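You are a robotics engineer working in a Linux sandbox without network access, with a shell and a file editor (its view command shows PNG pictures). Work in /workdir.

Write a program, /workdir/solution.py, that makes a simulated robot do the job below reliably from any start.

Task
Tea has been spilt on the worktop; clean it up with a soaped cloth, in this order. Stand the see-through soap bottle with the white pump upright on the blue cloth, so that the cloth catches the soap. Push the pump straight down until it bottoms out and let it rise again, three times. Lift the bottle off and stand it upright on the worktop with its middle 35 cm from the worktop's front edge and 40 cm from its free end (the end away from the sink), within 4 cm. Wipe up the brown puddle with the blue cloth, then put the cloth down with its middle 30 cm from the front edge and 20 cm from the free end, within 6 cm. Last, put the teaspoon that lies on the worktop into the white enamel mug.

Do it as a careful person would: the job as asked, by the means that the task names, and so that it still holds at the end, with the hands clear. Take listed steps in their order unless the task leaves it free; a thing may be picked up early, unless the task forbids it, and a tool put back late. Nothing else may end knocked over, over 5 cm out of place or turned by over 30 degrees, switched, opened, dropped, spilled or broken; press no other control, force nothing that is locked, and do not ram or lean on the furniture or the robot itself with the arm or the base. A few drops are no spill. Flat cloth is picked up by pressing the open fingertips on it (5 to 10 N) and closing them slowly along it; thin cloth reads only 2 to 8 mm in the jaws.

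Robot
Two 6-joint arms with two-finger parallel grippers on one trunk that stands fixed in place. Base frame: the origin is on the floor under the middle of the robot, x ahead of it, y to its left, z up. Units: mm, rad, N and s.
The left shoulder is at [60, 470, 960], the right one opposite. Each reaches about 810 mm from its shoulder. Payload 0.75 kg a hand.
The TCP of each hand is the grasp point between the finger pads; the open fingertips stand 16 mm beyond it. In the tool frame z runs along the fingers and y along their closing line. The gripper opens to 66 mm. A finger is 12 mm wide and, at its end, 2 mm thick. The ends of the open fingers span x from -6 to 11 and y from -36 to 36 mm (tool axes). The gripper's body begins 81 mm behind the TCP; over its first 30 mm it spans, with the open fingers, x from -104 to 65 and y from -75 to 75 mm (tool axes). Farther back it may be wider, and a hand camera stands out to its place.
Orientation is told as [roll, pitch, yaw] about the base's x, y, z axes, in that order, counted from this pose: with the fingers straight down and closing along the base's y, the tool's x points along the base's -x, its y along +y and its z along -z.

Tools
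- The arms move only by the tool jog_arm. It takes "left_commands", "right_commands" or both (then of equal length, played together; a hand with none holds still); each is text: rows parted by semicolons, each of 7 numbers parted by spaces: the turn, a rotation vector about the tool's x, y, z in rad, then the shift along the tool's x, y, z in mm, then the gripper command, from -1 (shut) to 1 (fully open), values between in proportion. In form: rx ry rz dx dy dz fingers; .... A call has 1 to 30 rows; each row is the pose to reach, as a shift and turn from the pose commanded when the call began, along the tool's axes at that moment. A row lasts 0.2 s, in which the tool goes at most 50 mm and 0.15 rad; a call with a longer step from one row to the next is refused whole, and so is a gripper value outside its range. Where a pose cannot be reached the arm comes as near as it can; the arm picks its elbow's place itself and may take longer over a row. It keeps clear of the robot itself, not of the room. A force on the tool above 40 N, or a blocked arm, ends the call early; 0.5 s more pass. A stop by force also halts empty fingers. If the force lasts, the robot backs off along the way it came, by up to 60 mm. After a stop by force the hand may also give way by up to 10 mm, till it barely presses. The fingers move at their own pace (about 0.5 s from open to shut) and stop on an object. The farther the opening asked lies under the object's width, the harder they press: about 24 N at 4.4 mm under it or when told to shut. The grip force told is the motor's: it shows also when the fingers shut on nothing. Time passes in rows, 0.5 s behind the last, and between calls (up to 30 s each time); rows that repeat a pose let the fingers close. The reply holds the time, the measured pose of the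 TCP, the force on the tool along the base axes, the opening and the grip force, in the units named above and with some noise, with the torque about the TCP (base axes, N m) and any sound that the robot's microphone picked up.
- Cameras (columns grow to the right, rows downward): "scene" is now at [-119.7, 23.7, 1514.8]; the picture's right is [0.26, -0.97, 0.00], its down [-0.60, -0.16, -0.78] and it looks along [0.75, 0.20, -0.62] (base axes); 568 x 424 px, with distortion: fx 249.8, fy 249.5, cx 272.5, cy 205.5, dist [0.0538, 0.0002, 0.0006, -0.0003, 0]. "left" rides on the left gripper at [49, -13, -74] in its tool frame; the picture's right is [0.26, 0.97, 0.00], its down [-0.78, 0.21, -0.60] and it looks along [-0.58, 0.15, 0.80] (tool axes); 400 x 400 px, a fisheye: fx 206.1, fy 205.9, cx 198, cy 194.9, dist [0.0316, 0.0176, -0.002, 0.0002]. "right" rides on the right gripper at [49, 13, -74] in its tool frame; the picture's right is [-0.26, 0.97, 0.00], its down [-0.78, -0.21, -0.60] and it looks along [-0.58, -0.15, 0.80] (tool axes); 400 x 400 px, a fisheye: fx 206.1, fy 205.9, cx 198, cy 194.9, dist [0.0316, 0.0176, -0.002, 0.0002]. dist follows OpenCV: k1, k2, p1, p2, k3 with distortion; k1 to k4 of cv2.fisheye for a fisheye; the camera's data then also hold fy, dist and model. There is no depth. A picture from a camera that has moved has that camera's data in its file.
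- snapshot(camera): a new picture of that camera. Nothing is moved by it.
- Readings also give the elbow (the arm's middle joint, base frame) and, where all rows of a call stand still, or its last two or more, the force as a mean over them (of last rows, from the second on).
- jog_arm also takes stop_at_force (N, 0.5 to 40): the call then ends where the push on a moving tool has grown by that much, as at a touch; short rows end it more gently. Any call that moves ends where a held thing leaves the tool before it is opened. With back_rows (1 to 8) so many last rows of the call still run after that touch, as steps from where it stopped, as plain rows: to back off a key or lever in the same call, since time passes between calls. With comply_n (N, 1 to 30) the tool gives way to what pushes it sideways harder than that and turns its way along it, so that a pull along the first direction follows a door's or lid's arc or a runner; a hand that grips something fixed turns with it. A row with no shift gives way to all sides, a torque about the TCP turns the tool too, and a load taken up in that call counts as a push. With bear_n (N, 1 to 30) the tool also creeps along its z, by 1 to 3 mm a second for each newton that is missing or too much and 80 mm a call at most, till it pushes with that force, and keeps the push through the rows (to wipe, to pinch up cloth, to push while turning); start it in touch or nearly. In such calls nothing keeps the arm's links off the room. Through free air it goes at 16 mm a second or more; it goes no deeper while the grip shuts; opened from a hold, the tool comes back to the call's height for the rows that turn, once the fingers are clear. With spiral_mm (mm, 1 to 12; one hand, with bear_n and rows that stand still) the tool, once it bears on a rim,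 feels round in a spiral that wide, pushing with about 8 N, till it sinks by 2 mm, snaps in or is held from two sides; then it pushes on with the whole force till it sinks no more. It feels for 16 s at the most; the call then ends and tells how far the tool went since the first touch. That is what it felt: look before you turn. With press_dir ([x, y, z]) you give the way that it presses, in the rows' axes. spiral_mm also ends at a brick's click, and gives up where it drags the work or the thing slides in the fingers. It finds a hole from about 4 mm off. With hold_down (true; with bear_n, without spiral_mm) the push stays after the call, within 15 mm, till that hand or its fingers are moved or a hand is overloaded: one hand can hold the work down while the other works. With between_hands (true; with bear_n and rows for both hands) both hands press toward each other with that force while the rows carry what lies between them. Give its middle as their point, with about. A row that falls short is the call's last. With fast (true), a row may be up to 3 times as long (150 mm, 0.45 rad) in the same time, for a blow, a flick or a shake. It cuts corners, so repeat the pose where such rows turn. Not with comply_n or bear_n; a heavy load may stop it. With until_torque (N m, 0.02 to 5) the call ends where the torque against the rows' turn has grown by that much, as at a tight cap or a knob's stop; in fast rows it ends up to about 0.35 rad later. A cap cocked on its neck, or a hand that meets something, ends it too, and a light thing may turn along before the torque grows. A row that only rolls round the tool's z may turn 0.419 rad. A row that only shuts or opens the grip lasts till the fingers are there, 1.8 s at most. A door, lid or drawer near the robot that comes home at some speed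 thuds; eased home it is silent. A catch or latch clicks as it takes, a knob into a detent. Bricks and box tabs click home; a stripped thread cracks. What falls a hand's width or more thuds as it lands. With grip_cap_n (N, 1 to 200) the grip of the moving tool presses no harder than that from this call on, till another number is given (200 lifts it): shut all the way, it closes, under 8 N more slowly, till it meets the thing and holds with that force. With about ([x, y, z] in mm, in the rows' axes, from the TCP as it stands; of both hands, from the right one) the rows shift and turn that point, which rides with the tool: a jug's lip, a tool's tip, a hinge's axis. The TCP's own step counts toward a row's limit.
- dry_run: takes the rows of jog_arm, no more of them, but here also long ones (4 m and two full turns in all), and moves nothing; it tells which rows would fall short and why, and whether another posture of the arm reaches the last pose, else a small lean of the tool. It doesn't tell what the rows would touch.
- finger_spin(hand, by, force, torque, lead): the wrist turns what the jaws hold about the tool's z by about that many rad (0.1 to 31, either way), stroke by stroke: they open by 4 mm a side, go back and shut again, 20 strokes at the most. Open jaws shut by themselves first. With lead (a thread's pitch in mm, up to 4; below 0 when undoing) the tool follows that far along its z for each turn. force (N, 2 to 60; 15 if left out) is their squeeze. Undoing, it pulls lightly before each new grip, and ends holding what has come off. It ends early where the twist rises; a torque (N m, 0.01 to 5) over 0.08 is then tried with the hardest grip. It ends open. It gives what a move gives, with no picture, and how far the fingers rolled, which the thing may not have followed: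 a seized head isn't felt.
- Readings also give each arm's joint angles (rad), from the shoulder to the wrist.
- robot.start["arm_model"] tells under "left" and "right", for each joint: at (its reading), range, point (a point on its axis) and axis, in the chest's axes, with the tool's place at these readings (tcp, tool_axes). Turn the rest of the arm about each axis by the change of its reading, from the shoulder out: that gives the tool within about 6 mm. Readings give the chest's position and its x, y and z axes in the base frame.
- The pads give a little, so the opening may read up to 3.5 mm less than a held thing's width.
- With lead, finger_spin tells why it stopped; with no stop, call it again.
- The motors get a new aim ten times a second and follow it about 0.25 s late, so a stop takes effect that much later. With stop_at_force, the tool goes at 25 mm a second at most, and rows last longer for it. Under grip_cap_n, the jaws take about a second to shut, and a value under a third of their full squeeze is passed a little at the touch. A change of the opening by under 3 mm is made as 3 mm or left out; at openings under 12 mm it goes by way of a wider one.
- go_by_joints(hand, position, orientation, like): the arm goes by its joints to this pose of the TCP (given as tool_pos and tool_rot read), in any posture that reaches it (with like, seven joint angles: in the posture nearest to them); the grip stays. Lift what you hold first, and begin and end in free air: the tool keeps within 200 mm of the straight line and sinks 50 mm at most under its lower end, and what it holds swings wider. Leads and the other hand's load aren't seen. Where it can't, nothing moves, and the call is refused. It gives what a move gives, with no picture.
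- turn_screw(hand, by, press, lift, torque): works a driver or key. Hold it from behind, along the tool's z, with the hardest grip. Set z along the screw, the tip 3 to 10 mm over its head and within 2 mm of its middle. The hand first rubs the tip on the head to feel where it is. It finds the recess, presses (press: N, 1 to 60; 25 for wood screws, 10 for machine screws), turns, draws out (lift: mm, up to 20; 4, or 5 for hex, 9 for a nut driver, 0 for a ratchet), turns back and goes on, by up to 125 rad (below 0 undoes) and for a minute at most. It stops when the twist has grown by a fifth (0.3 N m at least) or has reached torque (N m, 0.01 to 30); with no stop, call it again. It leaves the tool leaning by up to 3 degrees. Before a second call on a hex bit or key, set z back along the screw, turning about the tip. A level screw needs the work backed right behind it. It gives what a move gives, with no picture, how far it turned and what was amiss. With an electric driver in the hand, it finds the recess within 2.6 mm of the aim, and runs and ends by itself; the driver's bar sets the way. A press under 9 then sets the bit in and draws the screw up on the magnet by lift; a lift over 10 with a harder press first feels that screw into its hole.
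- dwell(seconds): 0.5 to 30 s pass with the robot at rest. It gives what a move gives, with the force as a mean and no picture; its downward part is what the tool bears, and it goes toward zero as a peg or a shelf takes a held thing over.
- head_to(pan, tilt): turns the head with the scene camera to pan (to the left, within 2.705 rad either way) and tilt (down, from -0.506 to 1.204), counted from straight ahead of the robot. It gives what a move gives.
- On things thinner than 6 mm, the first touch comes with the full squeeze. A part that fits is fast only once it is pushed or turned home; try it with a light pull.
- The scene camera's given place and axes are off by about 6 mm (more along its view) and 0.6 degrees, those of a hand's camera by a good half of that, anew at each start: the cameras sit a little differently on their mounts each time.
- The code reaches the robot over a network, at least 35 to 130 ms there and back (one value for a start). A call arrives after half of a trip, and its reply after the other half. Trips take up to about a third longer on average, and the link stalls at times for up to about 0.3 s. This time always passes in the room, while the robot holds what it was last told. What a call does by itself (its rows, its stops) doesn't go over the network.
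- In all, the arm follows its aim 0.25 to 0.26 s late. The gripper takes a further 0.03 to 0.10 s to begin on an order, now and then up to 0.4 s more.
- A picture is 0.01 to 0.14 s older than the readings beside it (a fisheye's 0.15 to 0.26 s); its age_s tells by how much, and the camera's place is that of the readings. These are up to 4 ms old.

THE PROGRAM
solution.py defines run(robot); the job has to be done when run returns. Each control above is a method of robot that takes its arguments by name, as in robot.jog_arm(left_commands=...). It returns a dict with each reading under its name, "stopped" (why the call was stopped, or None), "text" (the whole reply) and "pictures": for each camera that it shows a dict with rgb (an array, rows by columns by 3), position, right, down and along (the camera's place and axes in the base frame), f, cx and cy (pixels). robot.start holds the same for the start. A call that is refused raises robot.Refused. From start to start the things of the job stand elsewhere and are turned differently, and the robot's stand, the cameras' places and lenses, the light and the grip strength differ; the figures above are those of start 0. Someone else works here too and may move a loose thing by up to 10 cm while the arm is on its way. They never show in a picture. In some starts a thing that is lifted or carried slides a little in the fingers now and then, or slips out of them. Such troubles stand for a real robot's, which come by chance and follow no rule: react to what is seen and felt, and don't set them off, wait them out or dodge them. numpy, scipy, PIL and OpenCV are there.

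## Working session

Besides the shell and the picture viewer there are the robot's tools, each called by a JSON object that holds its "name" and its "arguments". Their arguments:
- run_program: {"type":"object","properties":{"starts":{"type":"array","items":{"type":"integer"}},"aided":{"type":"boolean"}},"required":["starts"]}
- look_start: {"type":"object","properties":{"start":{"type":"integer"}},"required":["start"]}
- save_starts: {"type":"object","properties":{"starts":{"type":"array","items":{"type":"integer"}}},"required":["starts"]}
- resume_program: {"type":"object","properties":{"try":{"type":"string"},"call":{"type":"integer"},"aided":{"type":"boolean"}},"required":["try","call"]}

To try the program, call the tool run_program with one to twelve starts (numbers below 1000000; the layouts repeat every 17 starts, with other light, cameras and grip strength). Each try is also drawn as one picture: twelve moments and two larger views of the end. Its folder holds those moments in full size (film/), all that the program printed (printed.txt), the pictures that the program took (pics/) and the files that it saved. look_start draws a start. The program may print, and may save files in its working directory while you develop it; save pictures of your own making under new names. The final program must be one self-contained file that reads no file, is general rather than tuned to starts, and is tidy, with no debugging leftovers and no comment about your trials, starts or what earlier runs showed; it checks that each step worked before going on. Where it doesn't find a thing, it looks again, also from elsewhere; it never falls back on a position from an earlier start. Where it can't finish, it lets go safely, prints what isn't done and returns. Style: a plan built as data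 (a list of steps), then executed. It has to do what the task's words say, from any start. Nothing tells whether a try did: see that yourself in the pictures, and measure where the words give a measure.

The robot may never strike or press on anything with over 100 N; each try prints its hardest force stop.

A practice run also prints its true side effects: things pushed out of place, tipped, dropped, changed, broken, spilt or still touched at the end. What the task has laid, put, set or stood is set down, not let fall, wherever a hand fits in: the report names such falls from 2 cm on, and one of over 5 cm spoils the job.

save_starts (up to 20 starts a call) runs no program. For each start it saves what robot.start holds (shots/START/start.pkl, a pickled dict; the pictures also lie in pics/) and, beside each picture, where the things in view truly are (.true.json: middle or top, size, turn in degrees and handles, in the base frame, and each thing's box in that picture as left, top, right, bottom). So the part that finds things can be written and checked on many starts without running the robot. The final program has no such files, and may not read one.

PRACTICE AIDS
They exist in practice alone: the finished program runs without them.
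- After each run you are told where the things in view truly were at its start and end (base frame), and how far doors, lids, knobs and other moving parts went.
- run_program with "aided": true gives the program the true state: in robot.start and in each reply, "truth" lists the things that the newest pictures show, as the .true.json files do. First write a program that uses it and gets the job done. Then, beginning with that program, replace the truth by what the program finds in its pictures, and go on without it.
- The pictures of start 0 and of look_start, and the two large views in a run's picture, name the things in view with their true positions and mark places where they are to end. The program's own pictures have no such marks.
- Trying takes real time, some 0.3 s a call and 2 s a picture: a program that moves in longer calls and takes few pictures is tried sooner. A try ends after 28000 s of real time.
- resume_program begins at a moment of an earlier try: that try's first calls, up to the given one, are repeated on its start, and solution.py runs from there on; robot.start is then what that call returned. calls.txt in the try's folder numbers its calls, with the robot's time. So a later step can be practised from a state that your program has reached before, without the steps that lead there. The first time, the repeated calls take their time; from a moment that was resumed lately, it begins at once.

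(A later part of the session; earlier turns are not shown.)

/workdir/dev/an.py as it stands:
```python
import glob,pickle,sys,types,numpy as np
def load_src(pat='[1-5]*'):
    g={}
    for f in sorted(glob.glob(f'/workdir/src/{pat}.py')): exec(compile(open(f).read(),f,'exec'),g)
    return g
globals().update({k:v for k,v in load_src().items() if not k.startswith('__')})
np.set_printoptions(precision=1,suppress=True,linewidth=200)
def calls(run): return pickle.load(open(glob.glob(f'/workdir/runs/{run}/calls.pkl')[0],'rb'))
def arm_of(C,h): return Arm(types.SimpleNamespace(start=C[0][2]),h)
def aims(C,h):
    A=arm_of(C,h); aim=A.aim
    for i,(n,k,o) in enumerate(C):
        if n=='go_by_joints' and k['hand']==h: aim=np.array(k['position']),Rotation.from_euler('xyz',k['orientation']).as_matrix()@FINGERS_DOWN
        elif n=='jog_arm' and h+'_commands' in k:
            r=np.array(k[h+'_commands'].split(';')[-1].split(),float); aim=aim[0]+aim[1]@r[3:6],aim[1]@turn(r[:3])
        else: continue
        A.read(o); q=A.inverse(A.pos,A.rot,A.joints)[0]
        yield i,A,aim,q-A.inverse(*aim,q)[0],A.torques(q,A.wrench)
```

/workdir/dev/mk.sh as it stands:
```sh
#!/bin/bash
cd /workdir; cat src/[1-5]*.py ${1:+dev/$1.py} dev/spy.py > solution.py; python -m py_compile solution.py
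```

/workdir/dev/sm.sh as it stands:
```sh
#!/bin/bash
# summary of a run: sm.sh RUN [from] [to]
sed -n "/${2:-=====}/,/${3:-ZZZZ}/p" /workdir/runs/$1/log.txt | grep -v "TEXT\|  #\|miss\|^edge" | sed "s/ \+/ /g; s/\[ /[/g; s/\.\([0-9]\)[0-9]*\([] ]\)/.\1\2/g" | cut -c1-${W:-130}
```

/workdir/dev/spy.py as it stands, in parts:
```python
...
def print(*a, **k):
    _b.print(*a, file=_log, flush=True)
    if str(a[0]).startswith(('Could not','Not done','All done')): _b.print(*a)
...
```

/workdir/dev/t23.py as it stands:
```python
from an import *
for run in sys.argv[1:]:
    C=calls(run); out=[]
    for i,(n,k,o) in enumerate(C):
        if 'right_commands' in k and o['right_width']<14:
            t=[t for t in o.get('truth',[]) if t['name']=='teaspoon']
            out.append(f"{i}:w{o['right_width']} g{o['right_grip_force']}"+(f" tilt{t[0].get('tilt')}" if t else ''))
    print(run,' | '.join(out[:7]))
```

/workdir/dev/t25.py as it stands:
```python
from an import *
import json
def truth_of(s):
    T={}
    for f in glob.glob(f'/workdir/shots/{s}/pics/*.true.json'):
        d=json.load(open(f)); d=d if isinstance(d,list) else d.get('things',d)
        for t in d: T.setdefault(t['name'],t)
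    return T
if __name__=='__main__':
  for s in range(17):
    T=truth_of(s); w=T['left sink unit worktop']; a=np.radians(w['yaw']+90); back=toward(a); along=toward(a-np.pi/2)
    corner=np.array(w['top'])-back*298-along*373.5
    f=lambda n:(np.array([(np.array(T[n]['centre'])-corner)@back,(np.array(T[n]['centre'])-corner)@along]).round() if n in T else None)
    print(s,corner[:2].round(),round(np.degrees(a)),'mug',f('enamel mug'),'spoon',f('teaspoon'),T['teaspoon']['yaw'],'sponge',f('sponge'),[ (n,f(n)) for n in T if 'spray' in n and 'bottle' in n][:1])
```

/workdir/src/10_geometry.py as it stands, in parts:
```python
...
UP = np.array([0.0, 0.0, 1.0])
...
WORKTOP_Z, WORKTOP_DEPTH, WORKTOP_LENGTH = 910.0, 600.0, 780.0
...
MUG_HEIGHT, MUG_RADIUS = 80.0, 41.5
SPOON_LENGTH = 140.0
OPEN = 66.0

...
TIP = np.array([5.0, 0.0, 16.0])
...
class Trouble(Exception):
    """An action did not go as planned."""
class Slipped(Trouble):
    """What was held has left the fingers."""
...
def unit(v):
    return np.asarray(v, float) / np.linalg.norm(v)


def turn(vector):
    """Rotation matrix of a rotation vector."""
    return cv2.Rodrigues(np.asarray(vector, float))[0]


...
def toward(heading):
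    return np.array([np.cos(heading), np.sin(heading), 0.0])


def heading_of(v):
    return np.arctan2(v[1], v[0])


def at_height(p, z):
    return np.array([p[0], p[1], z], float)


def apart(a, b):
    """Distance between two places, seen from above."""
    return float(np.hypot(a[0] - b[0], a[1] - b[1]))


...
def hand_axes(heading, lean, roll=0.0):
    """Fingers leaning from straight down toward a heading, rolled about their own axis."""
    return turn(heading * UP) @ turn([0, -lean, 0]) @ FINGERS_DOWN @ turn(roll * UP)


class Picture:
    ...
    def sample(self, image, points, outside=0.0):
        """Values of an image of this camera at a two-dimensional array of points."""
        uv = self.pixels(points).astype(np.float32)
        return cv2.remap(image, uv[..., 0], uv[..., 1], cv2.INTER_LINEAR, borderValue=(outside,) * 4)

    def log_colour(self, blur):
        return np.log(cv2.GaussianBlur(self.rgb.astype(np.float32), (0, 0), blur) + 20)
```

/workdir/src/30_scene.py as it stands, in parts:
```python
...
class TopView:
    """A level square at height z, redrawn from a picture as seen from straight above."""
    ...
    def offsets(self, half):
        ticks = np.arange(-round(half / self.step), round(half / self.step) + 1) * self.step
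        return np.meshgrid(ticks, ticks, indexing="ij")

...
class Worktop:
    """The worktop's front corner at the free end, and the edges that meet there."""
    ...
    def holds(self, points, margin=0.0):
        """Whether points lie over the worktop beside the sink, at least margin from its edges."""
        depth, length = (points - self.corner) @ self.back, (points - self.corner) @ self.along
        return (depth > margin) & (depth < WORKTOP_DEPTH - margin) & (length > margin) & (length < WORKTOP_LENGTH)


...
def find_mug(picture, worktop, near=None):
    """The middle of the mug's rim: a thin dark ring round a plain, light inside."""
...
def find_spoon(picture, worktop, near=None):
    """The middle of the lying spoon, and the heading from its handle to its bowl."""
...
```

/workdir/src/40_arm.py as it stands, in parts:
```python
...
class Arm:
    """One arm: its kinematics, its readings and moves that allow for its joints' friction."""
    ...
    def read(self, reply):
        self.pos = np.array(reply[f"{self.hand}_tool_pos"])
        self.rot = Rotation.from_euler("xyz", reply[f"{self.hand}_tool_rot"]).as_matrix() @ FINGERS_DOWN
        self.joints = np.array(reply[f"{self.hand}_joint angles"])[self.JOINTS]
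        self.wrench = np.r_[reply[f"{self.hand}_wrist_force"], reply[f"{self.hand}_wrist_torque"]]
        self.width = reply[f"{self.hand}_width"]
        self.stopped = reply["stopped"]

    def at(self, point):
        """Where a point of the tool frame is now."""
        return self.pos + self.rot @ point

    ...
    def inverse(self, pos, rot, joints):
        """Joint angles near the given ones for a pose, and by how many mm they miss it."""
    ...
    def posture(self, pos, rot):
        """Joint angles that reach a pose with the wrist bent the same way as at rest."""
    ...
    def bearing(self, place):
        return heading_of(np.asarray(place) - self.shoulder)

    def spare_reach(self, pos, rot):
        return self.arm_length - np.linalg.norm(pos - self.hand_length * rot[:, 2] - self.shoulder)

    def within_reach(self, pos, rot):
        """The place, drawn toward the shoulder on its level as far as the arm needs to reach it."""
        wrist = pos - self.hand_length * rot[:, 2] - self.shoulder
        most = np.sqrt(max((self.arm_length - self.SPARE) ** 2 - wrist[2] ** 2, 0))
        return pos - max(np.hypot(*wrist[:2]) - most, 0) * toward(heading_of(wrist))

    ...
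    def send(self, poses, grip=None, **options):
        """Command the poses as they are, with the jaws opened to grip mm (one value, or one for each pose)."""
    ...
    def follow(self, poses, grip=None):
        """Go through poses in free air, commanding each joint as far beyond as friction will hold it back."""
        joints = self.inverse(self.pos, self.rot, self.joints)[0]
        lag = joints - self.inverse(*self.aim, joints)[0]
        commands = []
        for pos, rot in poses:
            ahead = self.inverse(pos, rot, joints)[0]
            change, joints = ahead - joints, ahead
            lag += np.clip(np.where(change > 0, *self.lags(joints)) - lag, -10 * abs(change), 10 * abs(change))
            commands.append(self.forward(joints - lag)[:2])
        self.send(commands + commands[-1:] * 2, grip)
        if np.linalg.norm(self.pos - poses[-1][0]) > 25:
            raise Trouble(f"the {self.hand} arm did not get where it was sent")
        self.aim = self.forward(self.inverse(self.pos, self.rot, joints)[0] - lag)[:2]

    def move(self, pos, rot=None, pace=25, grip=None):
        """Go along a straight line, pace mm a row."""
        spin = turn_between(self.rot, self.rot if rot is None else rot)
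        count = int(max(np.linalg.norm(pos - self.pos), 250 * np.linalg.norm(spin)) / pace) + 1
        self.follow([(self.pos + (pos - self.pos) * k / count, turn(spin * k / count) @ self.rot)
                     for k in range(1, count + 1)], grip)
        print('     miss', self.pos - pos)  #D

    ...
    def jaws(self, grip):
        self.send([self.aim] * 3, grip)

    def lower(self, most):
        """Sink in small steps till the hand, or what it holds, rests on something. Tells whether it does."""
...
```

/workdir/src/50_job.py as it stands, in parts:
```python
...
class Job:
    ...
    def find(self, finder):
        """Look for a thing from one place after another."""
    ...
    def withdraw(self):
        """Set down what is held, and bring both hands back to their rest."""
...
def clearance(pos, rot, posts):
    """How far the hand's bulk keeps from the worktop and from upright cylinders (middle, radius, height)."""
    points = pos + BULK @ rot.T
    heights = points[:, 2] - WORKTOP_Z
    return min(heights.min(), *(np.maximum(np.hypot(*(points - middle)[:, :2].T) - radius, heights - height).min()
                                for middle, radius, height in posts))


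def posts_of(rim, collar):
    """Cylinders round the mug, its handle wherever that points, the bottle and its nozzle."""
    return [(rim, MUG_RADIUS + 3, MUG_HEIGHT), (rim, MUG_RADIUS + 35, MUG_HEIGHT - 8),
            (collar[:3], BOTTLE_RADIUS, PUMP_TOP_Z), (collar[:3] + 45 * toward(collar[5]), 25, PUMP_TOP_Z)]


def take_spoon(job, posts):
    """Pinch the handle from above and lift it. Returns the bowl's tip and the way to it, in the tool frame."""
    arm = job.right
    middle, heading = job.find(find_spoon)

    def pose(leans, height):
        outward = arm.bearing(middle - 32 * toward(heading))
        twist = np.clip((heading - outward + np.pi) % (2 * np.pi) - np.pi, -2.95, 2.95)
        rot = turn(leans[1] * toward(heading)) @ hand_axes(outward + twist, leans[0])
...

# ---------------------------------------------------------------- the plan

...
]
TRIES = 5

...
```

```bash
cd /workdir && cp -r src dev/src_v2 && python - <<'E'
import re
p='src/50_job.py'; s=open(p).read()
a=s.index('def take_spoon(job, posts):'); b=s.index('# ---------------------------------------------------------------- the plan')
new='''class HeldSpoon:
    """The spoon in the fingers, where the hand's camera sees the end of its handle."""

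    def __init__(self, arm, middle, heading):
        self.arm, self.lying = arm, turn(-heading * UP) @ arm.rot
        self.way = unit(toward(heading) @ arm.rot * [1, 0, 1])      # to the bowl's tip, in the tool frame
        self.tip = TIP - 7 * UP + self.way * (SPOON_LENGTH / 2 + (middle - arm.at(TIP)) @ toward(heading))
        self.edges = self.handle_edges(arm.look())
        self.trail = []                                             # postures on the way to the mug

    def handle_edges(self, picture):
        """How plainly edges run along the handle's end, for each place across it."""
        along, across = np.meshgrid(np.arange(16, 30, 0.5), np.arange(-10, 10, 0.4), indexing="ij")
        points = TIP - 6 * UP - along[..., None] * self.way + across[..., None] * [0, 1, 0]
        strip = picture.sample(picture.log_colour(0.8).mean(-1), self.arm.pos + points @ self.arm.rot.T)
        lengthwise, crosswise = np.abs(np.gradient(strip, 0.5, 0.4))
        edges = np.maximum(crosswise - lengthwise, 0)
        return ndimage.gaussian_filter1d(np.mean(edges / (edges + 0.1), 0), 1)

    def look(self):
        """A picture of the hand's camera, if it shows the handle where it was."""
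        self.trail.append(self.arm.joints)
        if self.arm.width < 0.6:
            raise Slipped("the spoon slipped out")
        picture, weights = self.arm.look(), np.maximum(self.edges - 0.5 * self.edges.max(), 0)
        print('handle', round(weights @ self.handle_edges(picture) / (weights @ self.edges), 2), 'ref', round(self.edges.max(), 2))  #D
        if weights @ self.handle_edges(picture) < 0.35 * weights @ self.edges:
            raise Trouble("the spoon has shifted in the fingers")
        return picture


def take_spoon(job, posts):
    """Pinch the handle from above, leaning toward the bowl if the arm can, and lift it."""
    arm = job.right
    middle, heading = job.find(find_spoon)

    def pose(leans, height):
        place = at_height(middle - SPOON_PINCH * toward(heading), WORKTOP_Z + height)
        twist = np.clip((heading - arm.bearing(place) + np.pi) % (2 * np.pi) - np.pi, -2.95, 2.95)
        rot = turn(leans[1] * toward(heading)) @ hand_axes(arm.bearing(place) + twist, leans[0])
        return place - rot @ TIP, rot

    def merit(leans):
        return (2 * min(arm.spare_reach(*pose(leans, 15)), Arm.SPARE) + 5 * min(clearance(*pose(leans, 0), posts), 12)
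                - 20 * abs(leans[0] - 0.3) - 150 * abs(leans[1]))

    leans = max(itertools.product(np.arange(-0.6, 0.5, 0.05), np.arange(-0.3, 0.31, 0.05)), key=merit)
    print('leans', np.array(leans), round(merit(leans)))  #D
    hover, rot = pose(leans, 105)
    arm.travel(arm.posture(arm.within_reach(hover, rot), rot), OPEN)
    for doubt, height, grip in ((45, 35, OPEN), (20, 12, 26)):
        expected = middle
        middle, heading = find_spoon(arm.look(), job.worktop, near=middle)
        if apart(middle, expected) > doubt:
            raise Trouble("the spoon is not where it was expected")
        arm.move(*pose(leans, height), pace=12, grip=grip)
    if not arm.lower(28):
        raise Trouble("the fingers did not find the worktop")
    arm.send([(arm.aim[0] + 4 * UP, arm.aim[1])] * 6, [22, 18, 14, 0, 0, 0])
    if not 0.6 < arm.width < 14:
        raise Trouble("the fingers did not close on the spoon's handle")
    job.holding = arm
    spoon = HeldSpoon(arm, middle, heading)
    arm.move(arm.within_reach(arm.pos + 110 * UP, arm.rot), pace=15)
    return spoon


def lay_spoon_down(job, spoon, rim):
    """Lay the spoon where it is easy to take, drawing it backward on the way down so that its bowl trails."""
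    arm, ahead = job.right, -job.worktop.along
    places = [job.worktop.place(90, from_end) for from_end in (650, 600, 700, 550, 500)]
    place = max(places, key=lambda p: min(apart(p, rim), 200))
    rot = turn(heading_of(ahead) * UP) @ spoon.lying
    pos = place - SPOON_PINCH * ahead + 12 * UP - rot @ TIP
    for joints in [*reversed(spoon.trail), arm.posture(pos + 100 * UP + 60 * ahead, rot)]:
        arm.travel(joints, pace=0.09)
    arm.move(pos, rot, pace=12)
    arm.lower(25)
    job.holding = None
    job.withdraw()


def mug_poses(arm, spoon, rim, aside):
    """The hand's poses: looking at the mug, with the spoon's bowl over it, and with the bowl on its bottom."""
    heading = arm.bearing(rim) + aside

    def bringing_tip(place):
        for lean in np.arange(0.97, 1.5, 0.02):
            rot = hand_axes(heading, lean, np.pi)
            if arm.spare_reach(place - rot @ spoon.tip, rot) > Arm.SPARE:
                break
        return place - rot @ spoon.tip, rot

    look = hand_axes(heading, 0.7, np.pi)
    return ((rim - look @ [40, 50, 180], look), bringing_tip(rim + 30 * UP),
            bringing_tip(rim - (MUG_HEIGHT - 15) * UP - 12 * toward(heading)))


def inside_of_mug(picture, rim):
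    """The shades inside the rim, whatever the light."""
    view = TopView(picture, rim[2], rim, half=33, step=1.0)
    shades = np.log(cv2.GaussianBlur(view.grey, (0, 0), 1.2) + 20)[np.hypot(*view.offsets(33)) < 33]
    return shades - np.median(shades)


def is_spoon_in_mug(job):
    return job.spoon_in_mug


def put_spoon_in_mug(job):
    """Look into the mug, stand the spoon's bowl on its bottom, let go and look into it again."""
    arm = job.right
    rim, collar = job.find(find_mug), job.find(find_bottle)
    spoon = take_spoon(job, posts_of(rim, collar))
    if spoon.way[2] < 0.12:         # held like this, the spoon would point down only with the hand too low
        return lay_spoon_down(job, spoon, rim)

    def merit(aside):
        poses = mug_poses(arm, spoon, rim, aside)
        return (min(Arm.SPARE, *(arm.spare_reach(*pose) for pose in poses))
                + min(25, *(clearance(*pose, posts_of(rim, collar)) for pose in poses))
                + 7 * job.worktop.holds(poses[0][0] + poses[0][1] @ spoon.tip, 50) - 5 * abs(aside))

    aside = max(np.radians([-20, 20, -30, 30, -40, 40]), key=merit)
    try:
        arm.travel(arm.posture(*mug_poses(arm, spoon, rim, aside)[0]), pace=0.09)
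        picture, look = spoon.look(), (arm.pos, arm.rot)
        rim = find_mug(picture, job.worktop, near=rim)
        empty = inside_of_mug(picture, rim)
        _, over, down = mug_poses(arm, spoon, rim, aside)
        print('choice', round(np.degrees(aside)), [round(np.degrees(np.arccos(-p[1][2, 2]))) for p in (over, down)], round(merit(aside)), 'tip', spoon.tip, 'w', arm.width)  #D
        arm.move(*over, pace=15)
        spoon.look()
        arm.move(*down, pace=10)
        arm.lower(9)
    except Trouble:
        if arm.width >= 0.6:
            lay_spoon_down(job, spoon, rim)
        raise
    job.holding = None
    arm.jaws(30)
    arm.move(arm.pos - 55 * arm.rot[:, 2] + 25 * UP, grip=OPEN)
    arm.move(*look)
    picture = arm.look()
    change = abs(inside_of_mug(picture, find_mug(picture, job.worktop, near=rim)) - empty)
    print('MUG change', [round(np.mean(change > k), 3) for k in (0.1, 0.15, 0.2, 0.3)])  #D
    job.spoon_in_mug = np.mean(change > 0.2) > 0.03
    job.withdraw()


'''
s=s[:a]+new+s[b:]
s=s.replace("TRIES = 5","TRIES = 6")
open(p,'w').write(s)
p='src/10_geometry.py'; s=open(p).read()
s=s.replace("SPOON_LENGTH = 140.0\n","SPOON_LENGTH, SPOON_PINCH = 140.0, 32.0       # the handle is pinched that far from the spoon's middle\n")
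open(p,'w').write(s)
p='src/40_arm.py'; s=open(p).read()
s=s.replace("""            ahead = self.inverse(pos, rot, joints)[0]
            change, joints""","""            ahead, miss = self.inverse(pos, rot, joints)
            if miss > 25:
                raise Trouble(f"the {self.hand} arm cannot go that way")
            change, joints""")
open(p,'w').write(s)
E
cat > dev/t26.py <<'E'
# offline: choices for every layout
from t25 import *
import io,contextlib
class Stop(Exception): pass
for s in range(17):
    T=truth_of(s); st=pickle.load(open(f'/workdir/shots/{s}/start.pkl','rb'))
    A=Arm(types.SimpleNamespace(start=st),'right')
    w=T['left sink unit worktop']; W=Worktop.__new__(Worktop); W.back=toward(0); W.along=toward(-np.pi/2); W.corner=np.array(w['top'])-W.back*298-W.along*373.5
    rim=at_height(T['enamel mug']['centre'],989); collar=np.r_[W.place(350,400)+160*UP,0,0,-1.57]
    mid=np.array(T['teaspoon']['centre']); h=np.radians(T['teaspoon']['yaw'])
    res=[]
    def travel(j,*a,**k): res.append(j); raise Stop
    A.travel=travel
    job=types.SimpleNamespace(right=A,worktop=W,find=lambda f:(mid,h))
    b=io.StringIO()
    with contextlib.redirect_stdout(b):
        try: take_spoon(job,posts_of(rim,collar))
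        except Stop: pass
    sp=types.SimpleNamespace(tip=np.array([-93,0,39.]))
    out=[]
    for aside in np.radians([-40,-30,-20,20,30,40]):
        P=mug_poses(A,sp,rim,aside)
        try:
            j=A.posture(*P[0]); m=0
            for p in P[1:]:
                j,mm=A.inverse(*p,j); m=max(m,mm)
        except Trouble: m=999
        out.append(f"{np.degrees(aside):.0f}:{min(A.spare_reach(*p) for p in P):.0f}/{min(clearance(*p,posts_of(rim,collar)) for p in P):.0f}/{np.degrees(np.arccos(-P[1][1][2,2])):.0f},{np.degrees(np.arccos(-P[2][1][2,2])):.0f}"+(f'!{m:.0f}' if m>1 else ''))
    print(s,b.getvalue().strip(),*out)
E
cd dev && python t26.py
```

```text
0 leans [ 0.3 -0. ] 110 -40:-28/33/81,67!999 -30:12/30/72,60 -20:26/37/67,56 20:26/37/67,56 30:26/30/72,60 40:26/33/81,67
1 leans [-0.2 -0. ] 99 -40:70/37/56,56 -30:86/37/56,56 -20:97/37/56,56 20:97/37/56,56 30:86/37/56,56 40:70/37/56,56
2 leans [ 0.3 -0. ] 110 -40:64/37/56,56 -30:79/37/56,56 -20:91/37/56,56 20:91/37/56,56 30:79/37/56,56 40:64/37/56,56
3 leans [ 0.3 -0. ] 110 -40:-1/37/69,56!261 -30:28/37/64,56 -20:29/37/60,56 20:29/37/60,56 30:28/37/64,56 40:25/37/69,56
4 leans [-0.1 -0. ] 101 -40:48/37/56,56 -30:63/37/56,56 -20:75/37/56,56 20:75/37/56,56 30:63/37/56,56 40:48/37/56,56
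5 leans [ 0.3 -0. ] 110 -40:46/37/56,56 -30:62/37/56,56 -20:73/37/56,56 20:73/37/56,56 30:62/37/56,56 40:46/37/56,56
6 leans [ 0.3 -0. ] 110 -40:31/37/56,56 -30:47/37/56,56 -20:59/37/56,56 20:59/37/56,56 30:47/37/56,56 40:31/37/56,56
7 leans [ 0.1 -0. ] 106 -40:27/37/59,56 -30:32/37/56,56 -20:44/37/56,56 20:44/37/56,56 30:32/37/56,56 40:27/37/59,56
8 leans [ 0.3 -0. ] 110 -40:15/37/64,56 -30:28/37/59,56 -20:27/37/56,56 20:27/37/56,56 30:28/37/59,56 40:26/37/64,56
9 leans [ 0.3 -0. ] 110 -40:54/37/56,56 -30:70/37/56,56 -20:82/37/56,56 20:82/37/56,56 30:70/37/56,56 40:54/37/56,56
10 leans [ 0.3 -0. ] 110 -40:47/37/56,56 -30:62/37/56,56 -20:74/37/56,56 20:74/37/56,56 30:62/37/56,56 40:47/37/56,56
11 leans [ 0.3 -0. ] 110 -40:-48/32/85,76!999 -30:-8/33/78,67!999 -20:26/27/73,62 20:26/27/73,62 30:26/33/78,67 40:16/32/85,76
12 leans [ 0.3 -0. ] 110 -40:90/37/56,56 -30:105/37/56,56 -20:117/37/56,56 20:117/37/56,56 30:105/37/56,56 40:90/37/56,56
13 leans [-0.1 -0. ] 102 -40:32/37/56,56 -30:47/37/56,56 -20:59/37/56,56 20:59/37/56,56 30:47/37/56,56 40:32/37/56,56
14 leans [ 0.3 -0. ] 110 -40:15/37/64,56 -30:29/37/59,56 -20:28/37/56,56 20:28/37/56,56 30:29/37/59,56 40:26/37/64,56
15 leans [ 0.3 -0. ] 110 -40:81/37/56,56 -30:96/37/56,56 -20:108/37/56,56 20:108/37/56,56 30:96/37/56,56 40:81/37/56,56
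16 leans [ 0.2 -0. ] 107 -40:26/37/56,56 -30:41/37/56,56 -20:53/37/56,56 20:53/37/56,56 30:41/37/56,56 40:26/37/56,56
```

```bash
cd /workdir/dev && cat > t27.py <<'E'
from t25 import *
for s in (0,2,11,12,15):
    T=truth_of(s); st=pickle.load(open(f'/workdir/shots/{s}/start.pkl','rb'))
    A=Arm(types.SimpleNamespace(start=st),'right')
    rim=at_height(T['enamel mug']['centre'],989)
    sp=types.SimpleNamespace(tip=np.array([-93,0,39.]))
    if s==0: print(A.limits.T.round(2).tolist())
    for aside in np.radians([-30,-20,20,30]):
        P=mug_poses(A,sp,rim,aside)
        try:
            j=A.posture(*P[0]); J=[j]
            for p in P[1:]:
                j,mm=A.inverse(*p,j); J.append(j)
            print(s,round(np.degrees(aside)),*[j[3:].round(2).tolist() for j in J])
        except Trouble: print(s,aside,'x')
E
python t27.py
```

```text
[[-3.05, -1.82, 0.03, -3.05, -1.83, -3.05], [3.05, 1.22, 3.11, 3.05, 2.2, 3.05]]
0 -30 [-0.53, 1.42, -2.31] [-1.02, 0.81, -2.04] [-0.85, 0.81, -2.1]
0 -20 [-0.44, 1.17, -2.44] [-0.71, 0.69, -2.37] [-0.56, 0.74, -2.45]
0 20 [0.35, 1.0, 2.58] [0.71, 0.69, 2.37] [0.56, 0.74, 2.45]
0 30 [0.5, 1.14, 2.31] [1.02, 0.81, 2.04] [0.85, 0.82, 2.1]
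2 -30 [-0.61, 1.22, -2.05] [-0.74, 0.89, -2.19] [-0.98, 0.69, -1.84]
2 -20 [-0.53, 1.06, -2.24] [-0.58, 0.73, -2.41] [-0.89, 0.51, -2.03]
2 20 [0.4, 0.93, 2.49] [0.58, 0.73, 2.41] [0.89, 0.51, 2.03]
2 30 [0.56, 1.08, 2.17] [0.74, 0.89, 2.19] [0.98, 0.7, 1.84]
11 -0.5235987755982988 x
11 -20 [-0.42, 1.24, -2.49] [-0.87, 0.61, -2.22] [-0.74, 0.62, -2.28]
11 20 [0.34, 1.04, 2.61] [0.87, 0.61, 2.22] [0.74, 0.62, 2.28]
11 30 [0.48, 1.18, 2.35] [1.22, 0.76, 1.87] [1.04, 0.76, 1.94]
12 -30 [-0.63, 1.22, -2.0] [-0.77, 0.86, -2.14] [-1.03, 0.68, -1.77]
12 -20 [-0.55, 1.07, -2.2] [-0.62, 0.7, -2.37] [-0.96, 0.49, -1.95]
12 20 [0.41, 0.95, 2.47] [0.62, 0.7, 2.36] [0.96, 0.49, 1.95]
12 30 [0.58, 1.1, 2.13] [0.77, 0.86, 2.13] [1.04, 0.68, 1.77]
15 -30 [-0.62, 1.22, -2.01] [-0.76, 0.87, -2.15] [-1.02, 0.68, -1.79]
15 -20 [-0.54, 1.07, -2.21] [-0.61, 0.71, -2.38] [-0.94, 0.49, -1.97]
15 20 [0.41, 0.94, 2.48] [0.61, 0.71, 2.38] [0.94, 0.49, 1.97]
15 30 [0.57, 1.09, 2.14] [0.76, 0.87, 2.15] [1.02, 0.68, 1.79]
```

```bash
cd /workdir && cat > dev/e8.py <<'E'

PLAN = [PLAN[0], PLAN[6]]
E
dev/mk.sh e8 && echo ok
```

```text
ok
```

{"name": "run_program", "arguments": {"starts": [1,4,7,11,13,16,12,8], "aided": true}}

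```text
start 1: the program ran to its end; ended at 156 s after 57 calls; force stops 0; side effects: none; picture: runs/014_start1/film.png
truly, at the start (base frame, mm): soap pump bottle middle [450.0, 20.0, 991.0], turned 90.0 degrees; microfibre cloth middle [446.0, 241.0, 913.0], its own corners [[589.0, 115.0, 913.0], [575.0, 374.0, 913.0], [312.0, 363.0, 913.0], [327.0, 104.0, 914.0]], 100% lying open; soap pump middle [441.0, 20.0, 1104.0], slid to -0.0 (shut 0.0, open 13.0); left sink unit worktop top [588.0, 93.0, 910.0], turned -90.0 degrees; teaspoon middle [450.0, -59.0, 917.0], turned 176.0 degrees; enamel mug middle [549.0, -190.0, 950.0], turned 130.0 degrees
truly, at the end (base frame, mm): soap pump bottle middle [450.0, 20.0, 991.0], turned 90.0 degrees; microfibre cloth middle [446.0, 241.0, 913.0], its own corners [[589.0, 115.0, 913.0], [575.0, 374.0, 913.0], [312.0, 363.0, 913.0], [327.0, 104.0, 914.0]], 100% lying open; soap pump middle [441.0, 20.0, 1104.0], slid to -0.0 (shut 0.0, open 13.0); left sink unit worktop top [588.0, 93.0, 910.0], turned -90.0 degrees; teaspoon middle [450.0, -59.0, 917.0], turned 176.0 degrees; enamel mug middle [549.0, -190.0, 950.0], turned 130.0 degrees
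truly, parts that move: soap pump slides from 0 (shut) to 13 (open) mm: -0 at the start, -0 to -0 on the way, -0 at the end; glass cleaner trigger turns from 0 (shut) to 20 (open) degrees: -0 at the start, -0 to -0 on the way, -0 at the end; tap spout turns from 0 (shut) to 60 (open) degrees: 0 at the start, 0 to 0 on the way, 0 at the end
Could not put the spoon into the mug: the spoon is not in view
Could not put the spoon into the mug: the spoon is not in view
Could not put the spoon into the mug: the spoon is not in view
Could not put the spoon into the mug: the spoon is not in view
Could not put the spoon into the mug: the spoon is not in view
Could not put the spoon into the mug: the spoon is not in view
Not done: put the spoon into the mug

start 4: the program ran to its end; ended at 163 s after 87 calls; force stops 0; side effects: none; picture: runs/014_start4/film.png
truly, at the start (base frame, mm): soap pump bottle middle [450.0, 20.0, 991.0], turned 90.0 degrees; microfibre cloth middle [446.0, 241.0, 913.0], its own corners [[589.0, 115.0, 913.0], [575.0, 374.0, 913.0], [312.0, 363.0, 913.0], [327.0, 104.0, 914.0]], 100% lying open; soap pump middle [441.0, 20.0, 1104.0], slid to -0.0 (shut 0.0, open 13.0); left sink unit worktop top [588.0, 93.0, 910.0], turned -90.0 degrees; teaspoon middle [357.0, -6.0, 917.0], turned -78.0 degrees; enamel mug middle [532.0, -116.0, 950.0], turned 108.0 degrees
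truly, at the end (base frame, mm): soap pump bottle middle [451.0, 21.0, 991.0], turned 90.0 degrees; microfibre cloth middle [446.0, 241.0, 913.0], its own corners [[589.0, 115.0, 913.0], [575.0, 374.0, 913.0], [312.0, 363.0, 913.0], [327.0, 104.0, 914.0]], 100% lying open; soap pump middle [442.0, 21.0, 1104.0], slid to -0.0 (shut 0.0, open 13.0); left sink unit worktop top [588.0, 93.0, 910.0], turned -90.0 degrees; teaspoon middle [558.0, -119.0, 971.0], turned -166.0 degrees; enamel mug middle [532.0, -116.0, 950.0], turned 108.0 degrees
truly, parts that move: soap pump slides from 0 (shut) to 13 (open) mm: -0 at the start, -0 to -0 on the way, -0 at the end; glass cleaner trigger turns from 0 (shut) to 20 (open) degrees: -0 at the start, -0 to -0 on the way, -0 at the end; tap spout turns from 0 (shut) to 60 (open) degrees: 0 at the start, 0 to 0 on the way, 0 at the end
Could not put the spoon into the mug: the spoon is not where it was expected
Could not put the spoon into the mug: stopped in row 5 (right hand): the held thing left the tool; the commanded pose is now the measured one
All done.

start 7: the program ran to its end; ended at 155 s after 68 calls; force stops 0; side effects: none; picture: runs/014_start7/film.png
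truly, at the start (base frame, mm): soap pump bottle middle [450.0, 70.0, 991.0], turned 90.0 degrees; microfibre cloth middle [446.0, 291.0, 913.0], its own corners [[589.0, 165.0, 913.0], [575.0, 424.0, 913.0], [312.0, 413.0, 913.0], [327.0, 154.0, 914.0]], 100% lying open; soap pump middle [441.0, 70.0, 1104.0], slid to -0.0 (shut 0.0, open 13.0); left sink unit worktop top [588.0, 143.0, 910.0], turned -90.0 degrees; teaspoon middle [392.0, -94.0, 917.0], turned -102.0 degrees; enamel mug middle [543.0, -72.0, 950.0], turned 39.0 degrees; soap pump collar middle [450.0, 70.0, 997.0], turned 90.0 degrees
truly, at the end (base frame, mm): soap pump bottle middle [450.0, 70.0, 991.0], turned 90.0 degrees; microfibre cloth middle [446.0, 291.0, 913.0], its own corners [[589.0, 165.0, 913.0], [575.0, 424.0, 913.0], [312.0, 413.0, 913.0], [327.0, 154.0, 914.0]], 100% lying open; soap pump middle [441.0, 70.0, 1104.0], slid to -0.0 (shut 0.0, open 13.0); left sink unit worktop top [588.0, 143.0, 910.0], turned -90.0 degrees; teaspoon middle [317.0, -24.0, 917.0], turned -110.0 degrees; enamel mug middle [543.0, -72.0, 950.0], turned 39.0 degrees; soap pump collar middle [450.0, 70.0, 997.0], turned 90.0 degrees
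truly, parts that move: soap pump slides from 0 (shut) to 13 (open) mm: -0 at the start, -0 to -0 on the way, -0 at the end; glass cleaner trigger turns from 0 (shut) to 20 (open) degrees: -0 at the start, -0 to -0 on the way, -0 at the end
Could not put the spoon into the mug: the spoon is not where it was expected
Could not put the spoon into the mug: stopped in row 9 (right hand): the held thing left the tool; the commanded pose is now the measured one
Could not put the spoon into the mug: the spoon is not in view
Could not put the spoon into the mug: the spoon is not in view
Could not put the spoon into the mug: the spoon is not in view
Could not put the spoon into the mug: the spoon is not in view
Not done: put the spoon into the mug

start 11: the program ran to its end; ended at 55 s after 34 calls; force stops 0; side effects: none; picture: runs/014_start11/film.png
truly, at the start (base frame, mm): soap pump bottle middle [450.0, 20.0, 991.0], turned 90.0 degrees; microfibre cloth middle [446.0, 241.0, 913.0], its own corners [[589.0, 115.0, 913.0], [575.0, 374.0, 913.0], [312.0, 363.0, 913.0], [327.0, 104.0, 914.0]], 100% lying open; soap pump middle [441.0, 20.0, 1104.0], slid to -0.0 (shut 0.0, open 13.0); left sink unit worktop top [588.0, 93.0, 910.0], turned -90.0 degrees; teaspoon middle [371.0, -186.0, 917.0], turned -33.0 degrees; enamel mug middle [644.0, -46.0, 950.0], turned -5.0 degrees
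truly, at the end (base frame, mm): soap pump bottle middle [450.0, 20.0, 991.0], turned 90.0 degrees; microfibre cloth middle [446.0, 241.0, 913.0], its own corners [[589.0, 115.0, 913.0], [575.0, 374.0, 913.0], [312.0, 363.0, 913.0], [327.0, 104.0, 914.0]], 100% lying open; soap pump middle [441.0, 20.0, 1104.0], slid to -0.0 (shut 0.0, open 13.0); left sink unit worktop top [588.0, 93.0, 910.0], turned -90.0 degrees; teaspoon middle [645.0, -30.0, 969.0], turned -123.0 degrees; enamel mug middle [644.0, -46.0, 950.0], turned -5.0 degrees
truly, parts that move: soap pump slides from 0 (shut) to 13 (open) mm: -0 at the start, -0 to -0 on the way, -0 at the end; glass cleaner trigger turns from 0 (shut) to 20 (open) degrees: -0 at the start, -0 to -0 on the way, -0 at the end
All done.

start 13: the program ran to its end; ended at 149 s after 75 calls; force stops 0; side effects: none; picture: runs/014_start13/film.png
truly, at the start (base frame, mm): soap pump bottle middle [450.0, 20.0, 991.0], turned 90.0 degrees; microfibre cloth middle [446.0, 241.0, 913.0], its own corners [[589.0, 115.0, 913.0], [575.0, 374.0, 913.0], [312.0, 363.0, 913.0], [327.0, 104.0, 914.0]], 100% lying open; soap pump middle [441.0, 20.0, 1104.0], slid to -0.0 (shut 0.0, open 13.0); left sink unit worktop top [588.0, 93.0, 910.0], turned -90.0 degrees; teaspoon middle [342.0, -4.0, 917.0], turned -72.0 degrees; enamel mug middle [558.0, -120.0, 950.0], turned 44.0 degrees
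truly, at the end (base frame, mm): soap pump bottle middle [437.0, 22.0, 991.0], turned 62.0 degrees; microfibre cloth middle [446.0, 241.0, 913.0], its own corners [[589.0, 115.0, 913.0], [575.0, 374.0, 913.0], [312.0, 363.0, 913.0], [327.0, 104.0, 914.0]], 100% lying open; soap pump middle [429.0, 26.0, 1104.0], slid to -0.0 (shut 0.0, open 13.0); left sink unit worktop top [588.0, 93.0, 910.0], turned -90.0 degrees; teaspoon middle [349.0, -6.0, 917.0], turned -77.0 degrees; enamel mug middle [558.0, -120.0, 950.0], turned 44.0 degrees
truly, parts that move: soap pump slides from 0 (shut) to 13 (open) mm: -0 at the start, -0 to -0 on the way, -0 at the end; sink unit cupboard door turns from 0 (shut) to 94 (open) degrees: 0 at the start, 0 to 0 on the way, 0 at the end
Could not put the spoon into the mug: the fingers did not close on the spoon's handle
Could not put the spoon into the mug: the fingers did not close on the spoon's handle
Could not put the spoon into the mug: the fingers did not close on the spoon's handle
Could not put the spoon into the mug: the spoon is not in view
Could not put the spoon into the mug: the spoon is not in view
Could not put the spoon into the mug: the spoon is not in view
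Not done: put the spoon into the mug

start 16: the program ran to its end; ended at 123 s after 65 calls; force stops 0; side effects: none; picture: runs/014_start16/film.png
truly, at the start (base frame, mm): soap pump bottle middle [450.0, 70.0, 991.0], turned 90.0 degrees; microfibre cloth middle [446.0, 291.0, 913.0], its own corners [[589.0, 165.0, 913.0], [575.0, 424.0, 913.0], [312.0, 413.0, 913.0], [327.0, 154.0, 914.0]], 100% lying open; soap pump middle [441.0, 70.0, 1104.0], slid to -0.0 (shut 0.0, open 13.0); left sink unit worktop top [588.0, 143.0, 910.0], turned -90.0 degrees; teaspoon middle [384.0, -62.0, 917.0], turned -67.0 degrees; enamel mug middle [532.0, -75.0, 950.0], turned -60.0 degrees; soap pump collar middle [450.0, 70.0, 997.0], turned 90.0 degrees
truly, at the end (base frame, mm): soap pump bottle middle [450.0, 70.0, 991.0], turned 90.0 degrees; microfibre cloth middle [446.0, 291.0, 913.0], its own corners [[589.0, 165.0, 913.0], [575.0, 424.0, 913.0], [312.0, 413.0, 913.0], [327.0, 154.0, 914.0]], 100% lying open; soap pump middle [441.0, 70.0, 1104.0], slid to -0.0 (shut 0.0, open 13.0); left sink unit worktop top [588.0, 143.0, 910.0], turned -90.0 degrees; teaspoon middle [540.0, -36.0, 976.0], turned -115.0 degrees; enamel mug middle [532.0, -75.0, 950.0], turned -60.0 degrees; soap pump collar middle [450.0, 70.0, 997.0], turned 90.0 degrees
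truly, parts that move: soap pump slides from 0 (shut) to 13 (open) mm: -0 at the start, -0 to -0 on the way, -0 at the end; glass cleaner trigger turns from 0 (shut) to 20 (open) degrees: -0 at the start, -0 to -0 on the way, -0 at the end
Could not put the spoon into the mug: the spoon is not in view
All done.

start 12: the program ran to its end; ended at 53 s after 32 calls; force stops 0; side effects: none; picture: runs/014_start12/film.png
truly, at the start (base frame, mm): soap pump bottle middle [450.0, 20.0, 991.0], turned 90.0 degrees; microfibre cloth middle [446.0, 241.0, 913.0], its own corners [[589.0, 115.0, 913.0], [575.0, 374.0, 913.0], [312.0, 363.0, 913.0], [327.0, 104.0, 914.0]], 100% lying open; soap pump middle [441.0, 20.0, 1104.0], slid to -0.0 (shut 0.0, open 13.0); left sink unit worktop top [588.0, 93.0, 910.0], turned -90.0 degrees; teaspoon middle [332.0, -166.0, 917.0], turned -74.0 degrees; enamel mug middle [461.0, -108.0, 950.0], turned -90.0 degrees
truly, at the end (base frame, mm): soap pump bottle middle [450.0, 20.0, 991.0], turned 90.0 degrees; microfibre cloth middle [446.0, 241.0, 913.0], its own corners [[589.0, 115.0, 913.0], [575.0, 374.0, 913.0], [312.0, 363.0, 913.0], [327.0, 104.0, 914.0]], 100% lying open; soap pump middle [441.0, 20.0, 1104.0], slid to -0.0 (shut 0.0, open 13.0); left sink unit worktop top [588.0, 93.0, 910.0], turned -90.0 degrees; teaspoon middle [472.0, -69.0, 972.0], turned -129.0 degrees; enamel mug middle [461.0, -108.0, 950.0], turned -90.0 degrees
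truly, parts that move: soap pump slides from 0 (shut) to 13 (open) mm: -0 at the start, -0 to -0 on the way, -0 at the end; glass cleaner trigger turns from 0 (shut) to 20 (open) degrees: -0 at the start, -0 to -0 on the way, -0 at the end
All done.

start 8: the program ran to its end; ended at 123 s after 69 calls; force stops 0; side effects: none; picture: runs/014_start8/film.png
truly, at the start (base frame, mm): soap pump bottle middle [450.0, -30.0, 991.0], turned 90.0 degrees; microfibre cloth middle [446.0, 191.0, 913.0], its own corners [[589.0, 65.0, 913.0], [575.0, 324.0, 913.0], [312.0, 313.0, 913.0], [327.0, 54.0, 914.0]], 100% lying open; soap pump middle [441.0, -30.0, 1104.0], slid to -0.0 (shut 0.0, open 13.0); left sink unit worktop top [588.0, 43.0, 910.0], turned -90.0 degrees; teaspoon middle [397.0, -262.0, 917.0], turned 77.0 degrees; enamel mug middle [595.0, -111.0, 950.0], turned 162.0 degrees
truly, at the end (base frame, mm): soap pump bottle middle [450.0, -30.0, 991.0], turned 90.0 degrees; microfibre cloth middle [446.0, 191.0, 913.0], its own corners [[589.0, 65.0, 913.0], [575.0, 324.0, 913.0], [312.0, 313.0, 913.0], [327.0, 54.0, 914.0]], 100% lying open; soap pump middle [441.0, -30.0, 1104.0], slid to -0.0 (shut 0.0, open 13.0); left sink unit worktop top [588.0, 43.0, 910.0], turned -90.0 degrees; teaspoon middle [628.0, -82.0, 978.0], turned -124.0 degrees; enamel mug middle [596.0, -107.0, 950.0], turned 165.0 degrees
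truly, parts that move: soap pump slides from 0 (shut) to 13 (open) mm: -0 at the start, -0 to -0 on the way, -0 at the end; glass cleaner trigger turns from 0 (shut) to 20 (open) degrees: -0 at the start, -0 to -0 on the way, -0 at the end
Could not put the spoon into the mug: the mug is not in view
Could not put the spoon into the mug: the spoon is not in view
Could not put the spoon into the mug: the spoon is not in view
Could not put the spoon into the mug: the spoon is not in view
Could not put the spoon into the mug: the spoon is not in view
Could not put the spoon into the mug: the spoon is not in view
Not done: put the spoon into the mug
```

```bash
cd /workdir && for s in 4 7 13 16 8; do echo "--- $s"; dev/sm.sh 014_start$s "===== put the spoon" | grep -v "bottle score\|^camera" | tr '\n' ';' | cut -c1-1500; echo; done; cd dev; python t23.py 014_start{4,7,11,16,12,8}
```

```text
--- 4
===== put the spoon into the mug;mug score 0.5 [547.0 -130.6 989. ];spoon score 0.5 [357.0 -6.6 917. ] 283;leans [-0.6 0.0] 0;spoon score 0.7 [356.0 -5.6 917. ] 284;spoon score 0.5 [348.0 -86.6 917. ] 282;Could not put the spoon into the mug: the spoon is not where it was expected;mug score 0.5 [547.0 -130.6 989. ];spoon score 0.6 [347.0 -86.6 917. ] 281;leans [0.1 -0. ] 106;spoon score 0.7 [343.0 -87.6 917. ] 283;spoon score 0.6 [345.0 -87.6 917. ] 281;Could not put the spoon into the mug: stopped in row 5 (right hand): the held thing left the tool; the commanded pose is now the m;mug score 0.5 [547.0 -130.6 989. ];spoon score 0.6 [337.0 -80.6 917. ] 280;leans [0.0 -0. ] 105;spoon score 0.8 [333.0 -81.6 917. ] 278;spoon score 0.7 [335.0 -78.6 917. ] 277;mug score 0.5 [547.0 -130.6 989. ];spoon score 0.7 [377.0 -228.6 917. ] 92;leans [0.3 -0. ] 110;spoon score 0.7 [374.0 -229.6 917.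 ] 87;spoon score 0.6 [374.0 -228.6 917. ] 88;handle 0.7 ref 0.79;mug score 0.7 [536.0 -129.6 989. ];choice -20 [56, 56] 55 tip [-95.5 0. 39.8] w 6.7;handle 0.6 ref 0.79;mug score 0.6 [537.0 -129.6 989. ];MUG change [np.float64(0.316), np.float64(0.147), np.float64(0.08), np.float64(0.036)];All done.;

--- 7
===== put the spoon into the mug;mug score 0.6 [522.0 -87.6 989. ];spoon score 0.5 [380.0 -99.6 917. ] 258;leans [-0.3 -0. ] 97;spoon score 0.7 [392.0 -95.6 917. ] 259;spoon score 0.4 [287.0 -215.6 917. ] 89;Could not put the spoon into the mug: the spoon is not where it was expected;mug score 0.6 [522.0 -87.6 989. ];spoon score 0.6 [314.0 -35.6 917. ] 264;leans [0.0 -0. ] 105;spoon score 0.6 [322.0 -33.6 917. ] 265;spoon score 0.5 [325.0 -32.6 917. ] 264;Could not put the spoon into the mug: stopped in row 9 (right hand): the held thing left the tool; the commanded pose is now the m;mug score 0.6 [522.0 -87.6 989. ];spoon score 0.5 [310.0 -27.6 917. ] 253;leans [-0.1 -0. ] 102;spoon score 0.5 [315.0 -27.6 917. ] 249;spoon score 0.2 [287.0 -29.6 917. ] 277;Could not put the spoon into the mug: the spoon is not in view;mug score 0.6 [522.0 -83.6 989. ];spoon score 0.5 [308.0 -29.6 917. ] 253;leans [-0.0 -0. ] 103;spoon score 0.5 [315.0 -26.6 917. ] 249;spoon score 0.2 [317.0 -27.6 917. ] 249;Could not put the spoon into the mug: the spoon is not in view;mug score 0.6 [522.0 -87.6 989. ];spoon score 0.5 [310.0 -27.6 917. ] 253;leans [-0.1 -0. ] 102;spoon score 0.5 [315.0 -26.6 917. ] 249;spoon score 0.2 [317.0 -27.6 917. ] 249;Could not put the spoon into the mug: the spoon is not in view;mug score 0.6 [522.0 -87.6 989. ];spoon score 0.5 [308.0 -29.6 917. ] 253;leans [-0.0 -0. ] 103;spoon score 0.4 [315.0 -26.6 917. ] 249;spoon score 0.2 [318.0 -26.6 917. ] 249;Could not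 put th

--- 13
===== put the spoon into the mug;mug score 0.3 [553.4 -121.0 989. ];spoon score 0.5 [339.4 0.9 917. ] 291;leans [0.1 0.2] 70;spoon score 0.8 [339.4 -1.0 917. ] 290;spoon score 0.7 [338.4 1.9 917. ] 289;Could not put the spoon into the mug: the fingers did not close on the spoon's handle;mug score 0.4 [555.4 -119.0 989. ];spoon score 0.5 [337.4 0.9 917. ] 286;leans [0.1 0.2] 70;spoon score 0.8 [334.4 -1.0 917. ] 285;spoon score 0.7 [336.4 -1.0 917. ] 286;Could not put the spoon into the mug: the fingers did not close on the spoon's handle;mug score 0.3 [555.4 -119.0 989. ];not found the mug is not in view;mug score 0.5 [553.4 -121.0 989. ];spoon score 0.5 [347.4 0.9 917. ] 282;leans [-0.1 0.3 ] 40;spoon score 0.6 [347.4 -4.0 917. ] 283;spoon score 0.7 [345.4 -4.0 917. ] 286;Could not put the spoon into the mug: the fingers did not close on the spoon's handle;mug score 0.4 [555.4 -119.0 989. ];spoon score 0.5 [347.4 0.9 917. ] 282;leans [-0.5 0.2 ] 63;spoon score 0.6 [349.4 -4.0 917. ] 283;spoon score 0.0 [141.4 18.9 917. ] 269;Could not put the spoon into the mug: the spoon is not in view;mug score 0.4 [555.4 -119.0 989. ];spoon score 0.5 [347.4 0.9 917. ] 282;leans [-0.5 0.2 ] 63;spoon score 0.6 [349.4 -4.0 917. ] 283;spoon score 0.0 [165.4 -57.0 917. ] 160;Could not put the spoon into the mug: the spoon is not in view;mug score 0.3 [555.4 -119.0 989. ];spoon score 0.5 [347.4 0.9 917. ] 282;leans [-0.5 0.2 ] 63;spoon score 0.6 [349.4 -4.0 917. ] 283;spoon score 0.0 [131.4 -13

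--- 16
===== put the spoon into the mug;mug score 0.7 [527.1 -58.2 989. ];spoon score 0.5 [381.1 -58.2 917. ] 293;leans [0.1 -0. ] 106;spoon score 0.7 [380.1 -58.2 917. ] 291;spoon score 0.6 [382.1 -58.2 917. ] 293;mug score 0.7 [527.1 -58.2 989. ];spoon score 0.6 [373.1 -176.2 917. ] 89;leans [0.3 -0. ] 110;spoon score 0.8 [374.1 -172.2 917. ] 89;spoon score 0.1 [321.1 -147.2 917. ] 112;Could not put the spoon into the mug: the spoon is not in view;mug score 0.7 [527.1 -58.2 989. ];spoon score 0.6 [467.1 -162.2 917. ] 120;leans [0.3 -0. ] 110;spoon score 0.6 [467.1 -161.2 917. ] 121;spoon score 0.6 [466.1 -160.2 917. ] 121;handle 1.0 ref 0.85;mug score 0.5 [531.1 -54.2 989. ];choice 20 [56, 56] 55 tip [-87.8 0. 38.6] w 6.1;handle 1.0 ref 0.85;mug score 0.4 [528.1 -54.2 989. ];MUG change [np.float64(0.481), np.float64(0.228), np.float64(0.121), np.float64(0.058)];All done.;

--- 8
===== put the spoon into the mug;mug score 0.7 [587.1 -112.2 989. ];spoon score 0.6 [377.1 -254.2 917. ] 77;leans [0.3 -0. ] 110;spoon score 0.8 [397.1 -241.2 917. ] 78;spoon score 0.7 [400.1 -244.2 917. ] 77;handle 1.0 ref 0.85;mug score 0.5 [625.1 -94.2 989. ];choice 20 [64, 56] 55 tip [-93.6 0. 40.0] w 6.2;handle 1.0 ref 0.85;mug score 0.3 [629.1 -90.2 989. ];Could not put the spoon into the mug: the mug is not in view;mug score 0.6 [587.1 -110.2 989. ];spoon score 0.4 [655.1 -52.2 917. ] 0;leans [0.4 -0. ] -210;spoon score 0.2 [592.1 -88.2 917. ] 6;Could not put the spoon into the mug: the spoon is not in view;mug score 0.7 [587.1 -110.2 989. ];spoon score 0.4 [655.1 -52.2 917. ] 0;leans [0.4 -0. ] -210;spoon score 0.2 [573.1 -137.2 917. ] 121;Could not put the spoon into the mug: the spoon is not in view;mug score 0.7 [587.1 -110.2 989. ];spoon score 0.4 [655.1 -52.2 917. ] 0;leans [0.4 -0.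 ] -210;spoon score 0.2 [595.1 -61.2 917. ] 223;Could not put the spoon into the mug: the spoon is not in view;mug score 0.7 [587.1 -110.2 989. ];spoon score 0.4 [655.1 -52.2 917. ] 0;leans [0.4 -0. ] -210;spoon score 0.2 [572.1 -136.2 917. ] 121;Could not put the spoon into the mug: the spoon is not in view;mug score 0.7 [587.1 -110.2 989. ];spoon score 0.4 [655.1 -52.2 917. ] 0;leans [0.4 -0. ] -210;spoon score 0.2 [573.1 -137.2 917. ] 121;Could not put the spoon into the mug: the spoon is not in view;Not done: put the spoon into the mug;

014_start4 27:w6.3 g25.5 tilt11 | 29:w0.0 g20.1 tilt18 | 46:w6.7 g25.9 tilt15 | 48:w6.7 g25.3 tilt15 | 49:w6.7 g26.3 tilt16 | 50:w6.7 g25.9 tilt15 | 51:w6.7 g26.3 tilt15
014_start7 27:w6.6 g31.9 tilt14 | 29:w0.0 g24.5 tilt0
014_start11 16:w6.8 g31.9 tilt7 | 18:w6.8 g32.0 tilt6 | 19:w6.8 g32.2 tilt57 | 21:w6.8 g31.9 tilt86 | 23:w6.8 g31.7 tilt76 | 24:w6.8 g32.1 tilt77 | 25:w6.8 g32.3 tilt77
014_start16 15:w6.9 g32.9 tilt0 | 17:w6.9 g33.2 tilt0 | 18:w6.9 g33.2 tilt4 | 19:w6.9 g32.7 tilt3 | 20:w6.9 g33.1 tilt3 | 21:w6.9 g33.4 tilt3 | 22:w6.9 g33.0 tilt3
014_start12 17:w7.2 g33.3 tilt2 | 19:w7.2 g33.2 tilt1 | 20:w7.2 g33.0 tilt58 | 22:w7.2 g33.4 tilt72 | 24:w7.2 g33.1 tilt73 | 25:w7.2 g33.2 tilt73 | 26:w7.2 g33.4 tilt73
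014_start8 16:w6.2 g32.6 tilt0 | 18:w6.2 g33.1 tilt1 | 19:w6.2 g33.1 tilt42 | 20:w6.2 g32.9 tilt51 | 22:w6.2 g32.6 tilt73 | 24:w6.2 g33.2 tilt66 | 25:w6.2 g33.1 tilt67
```

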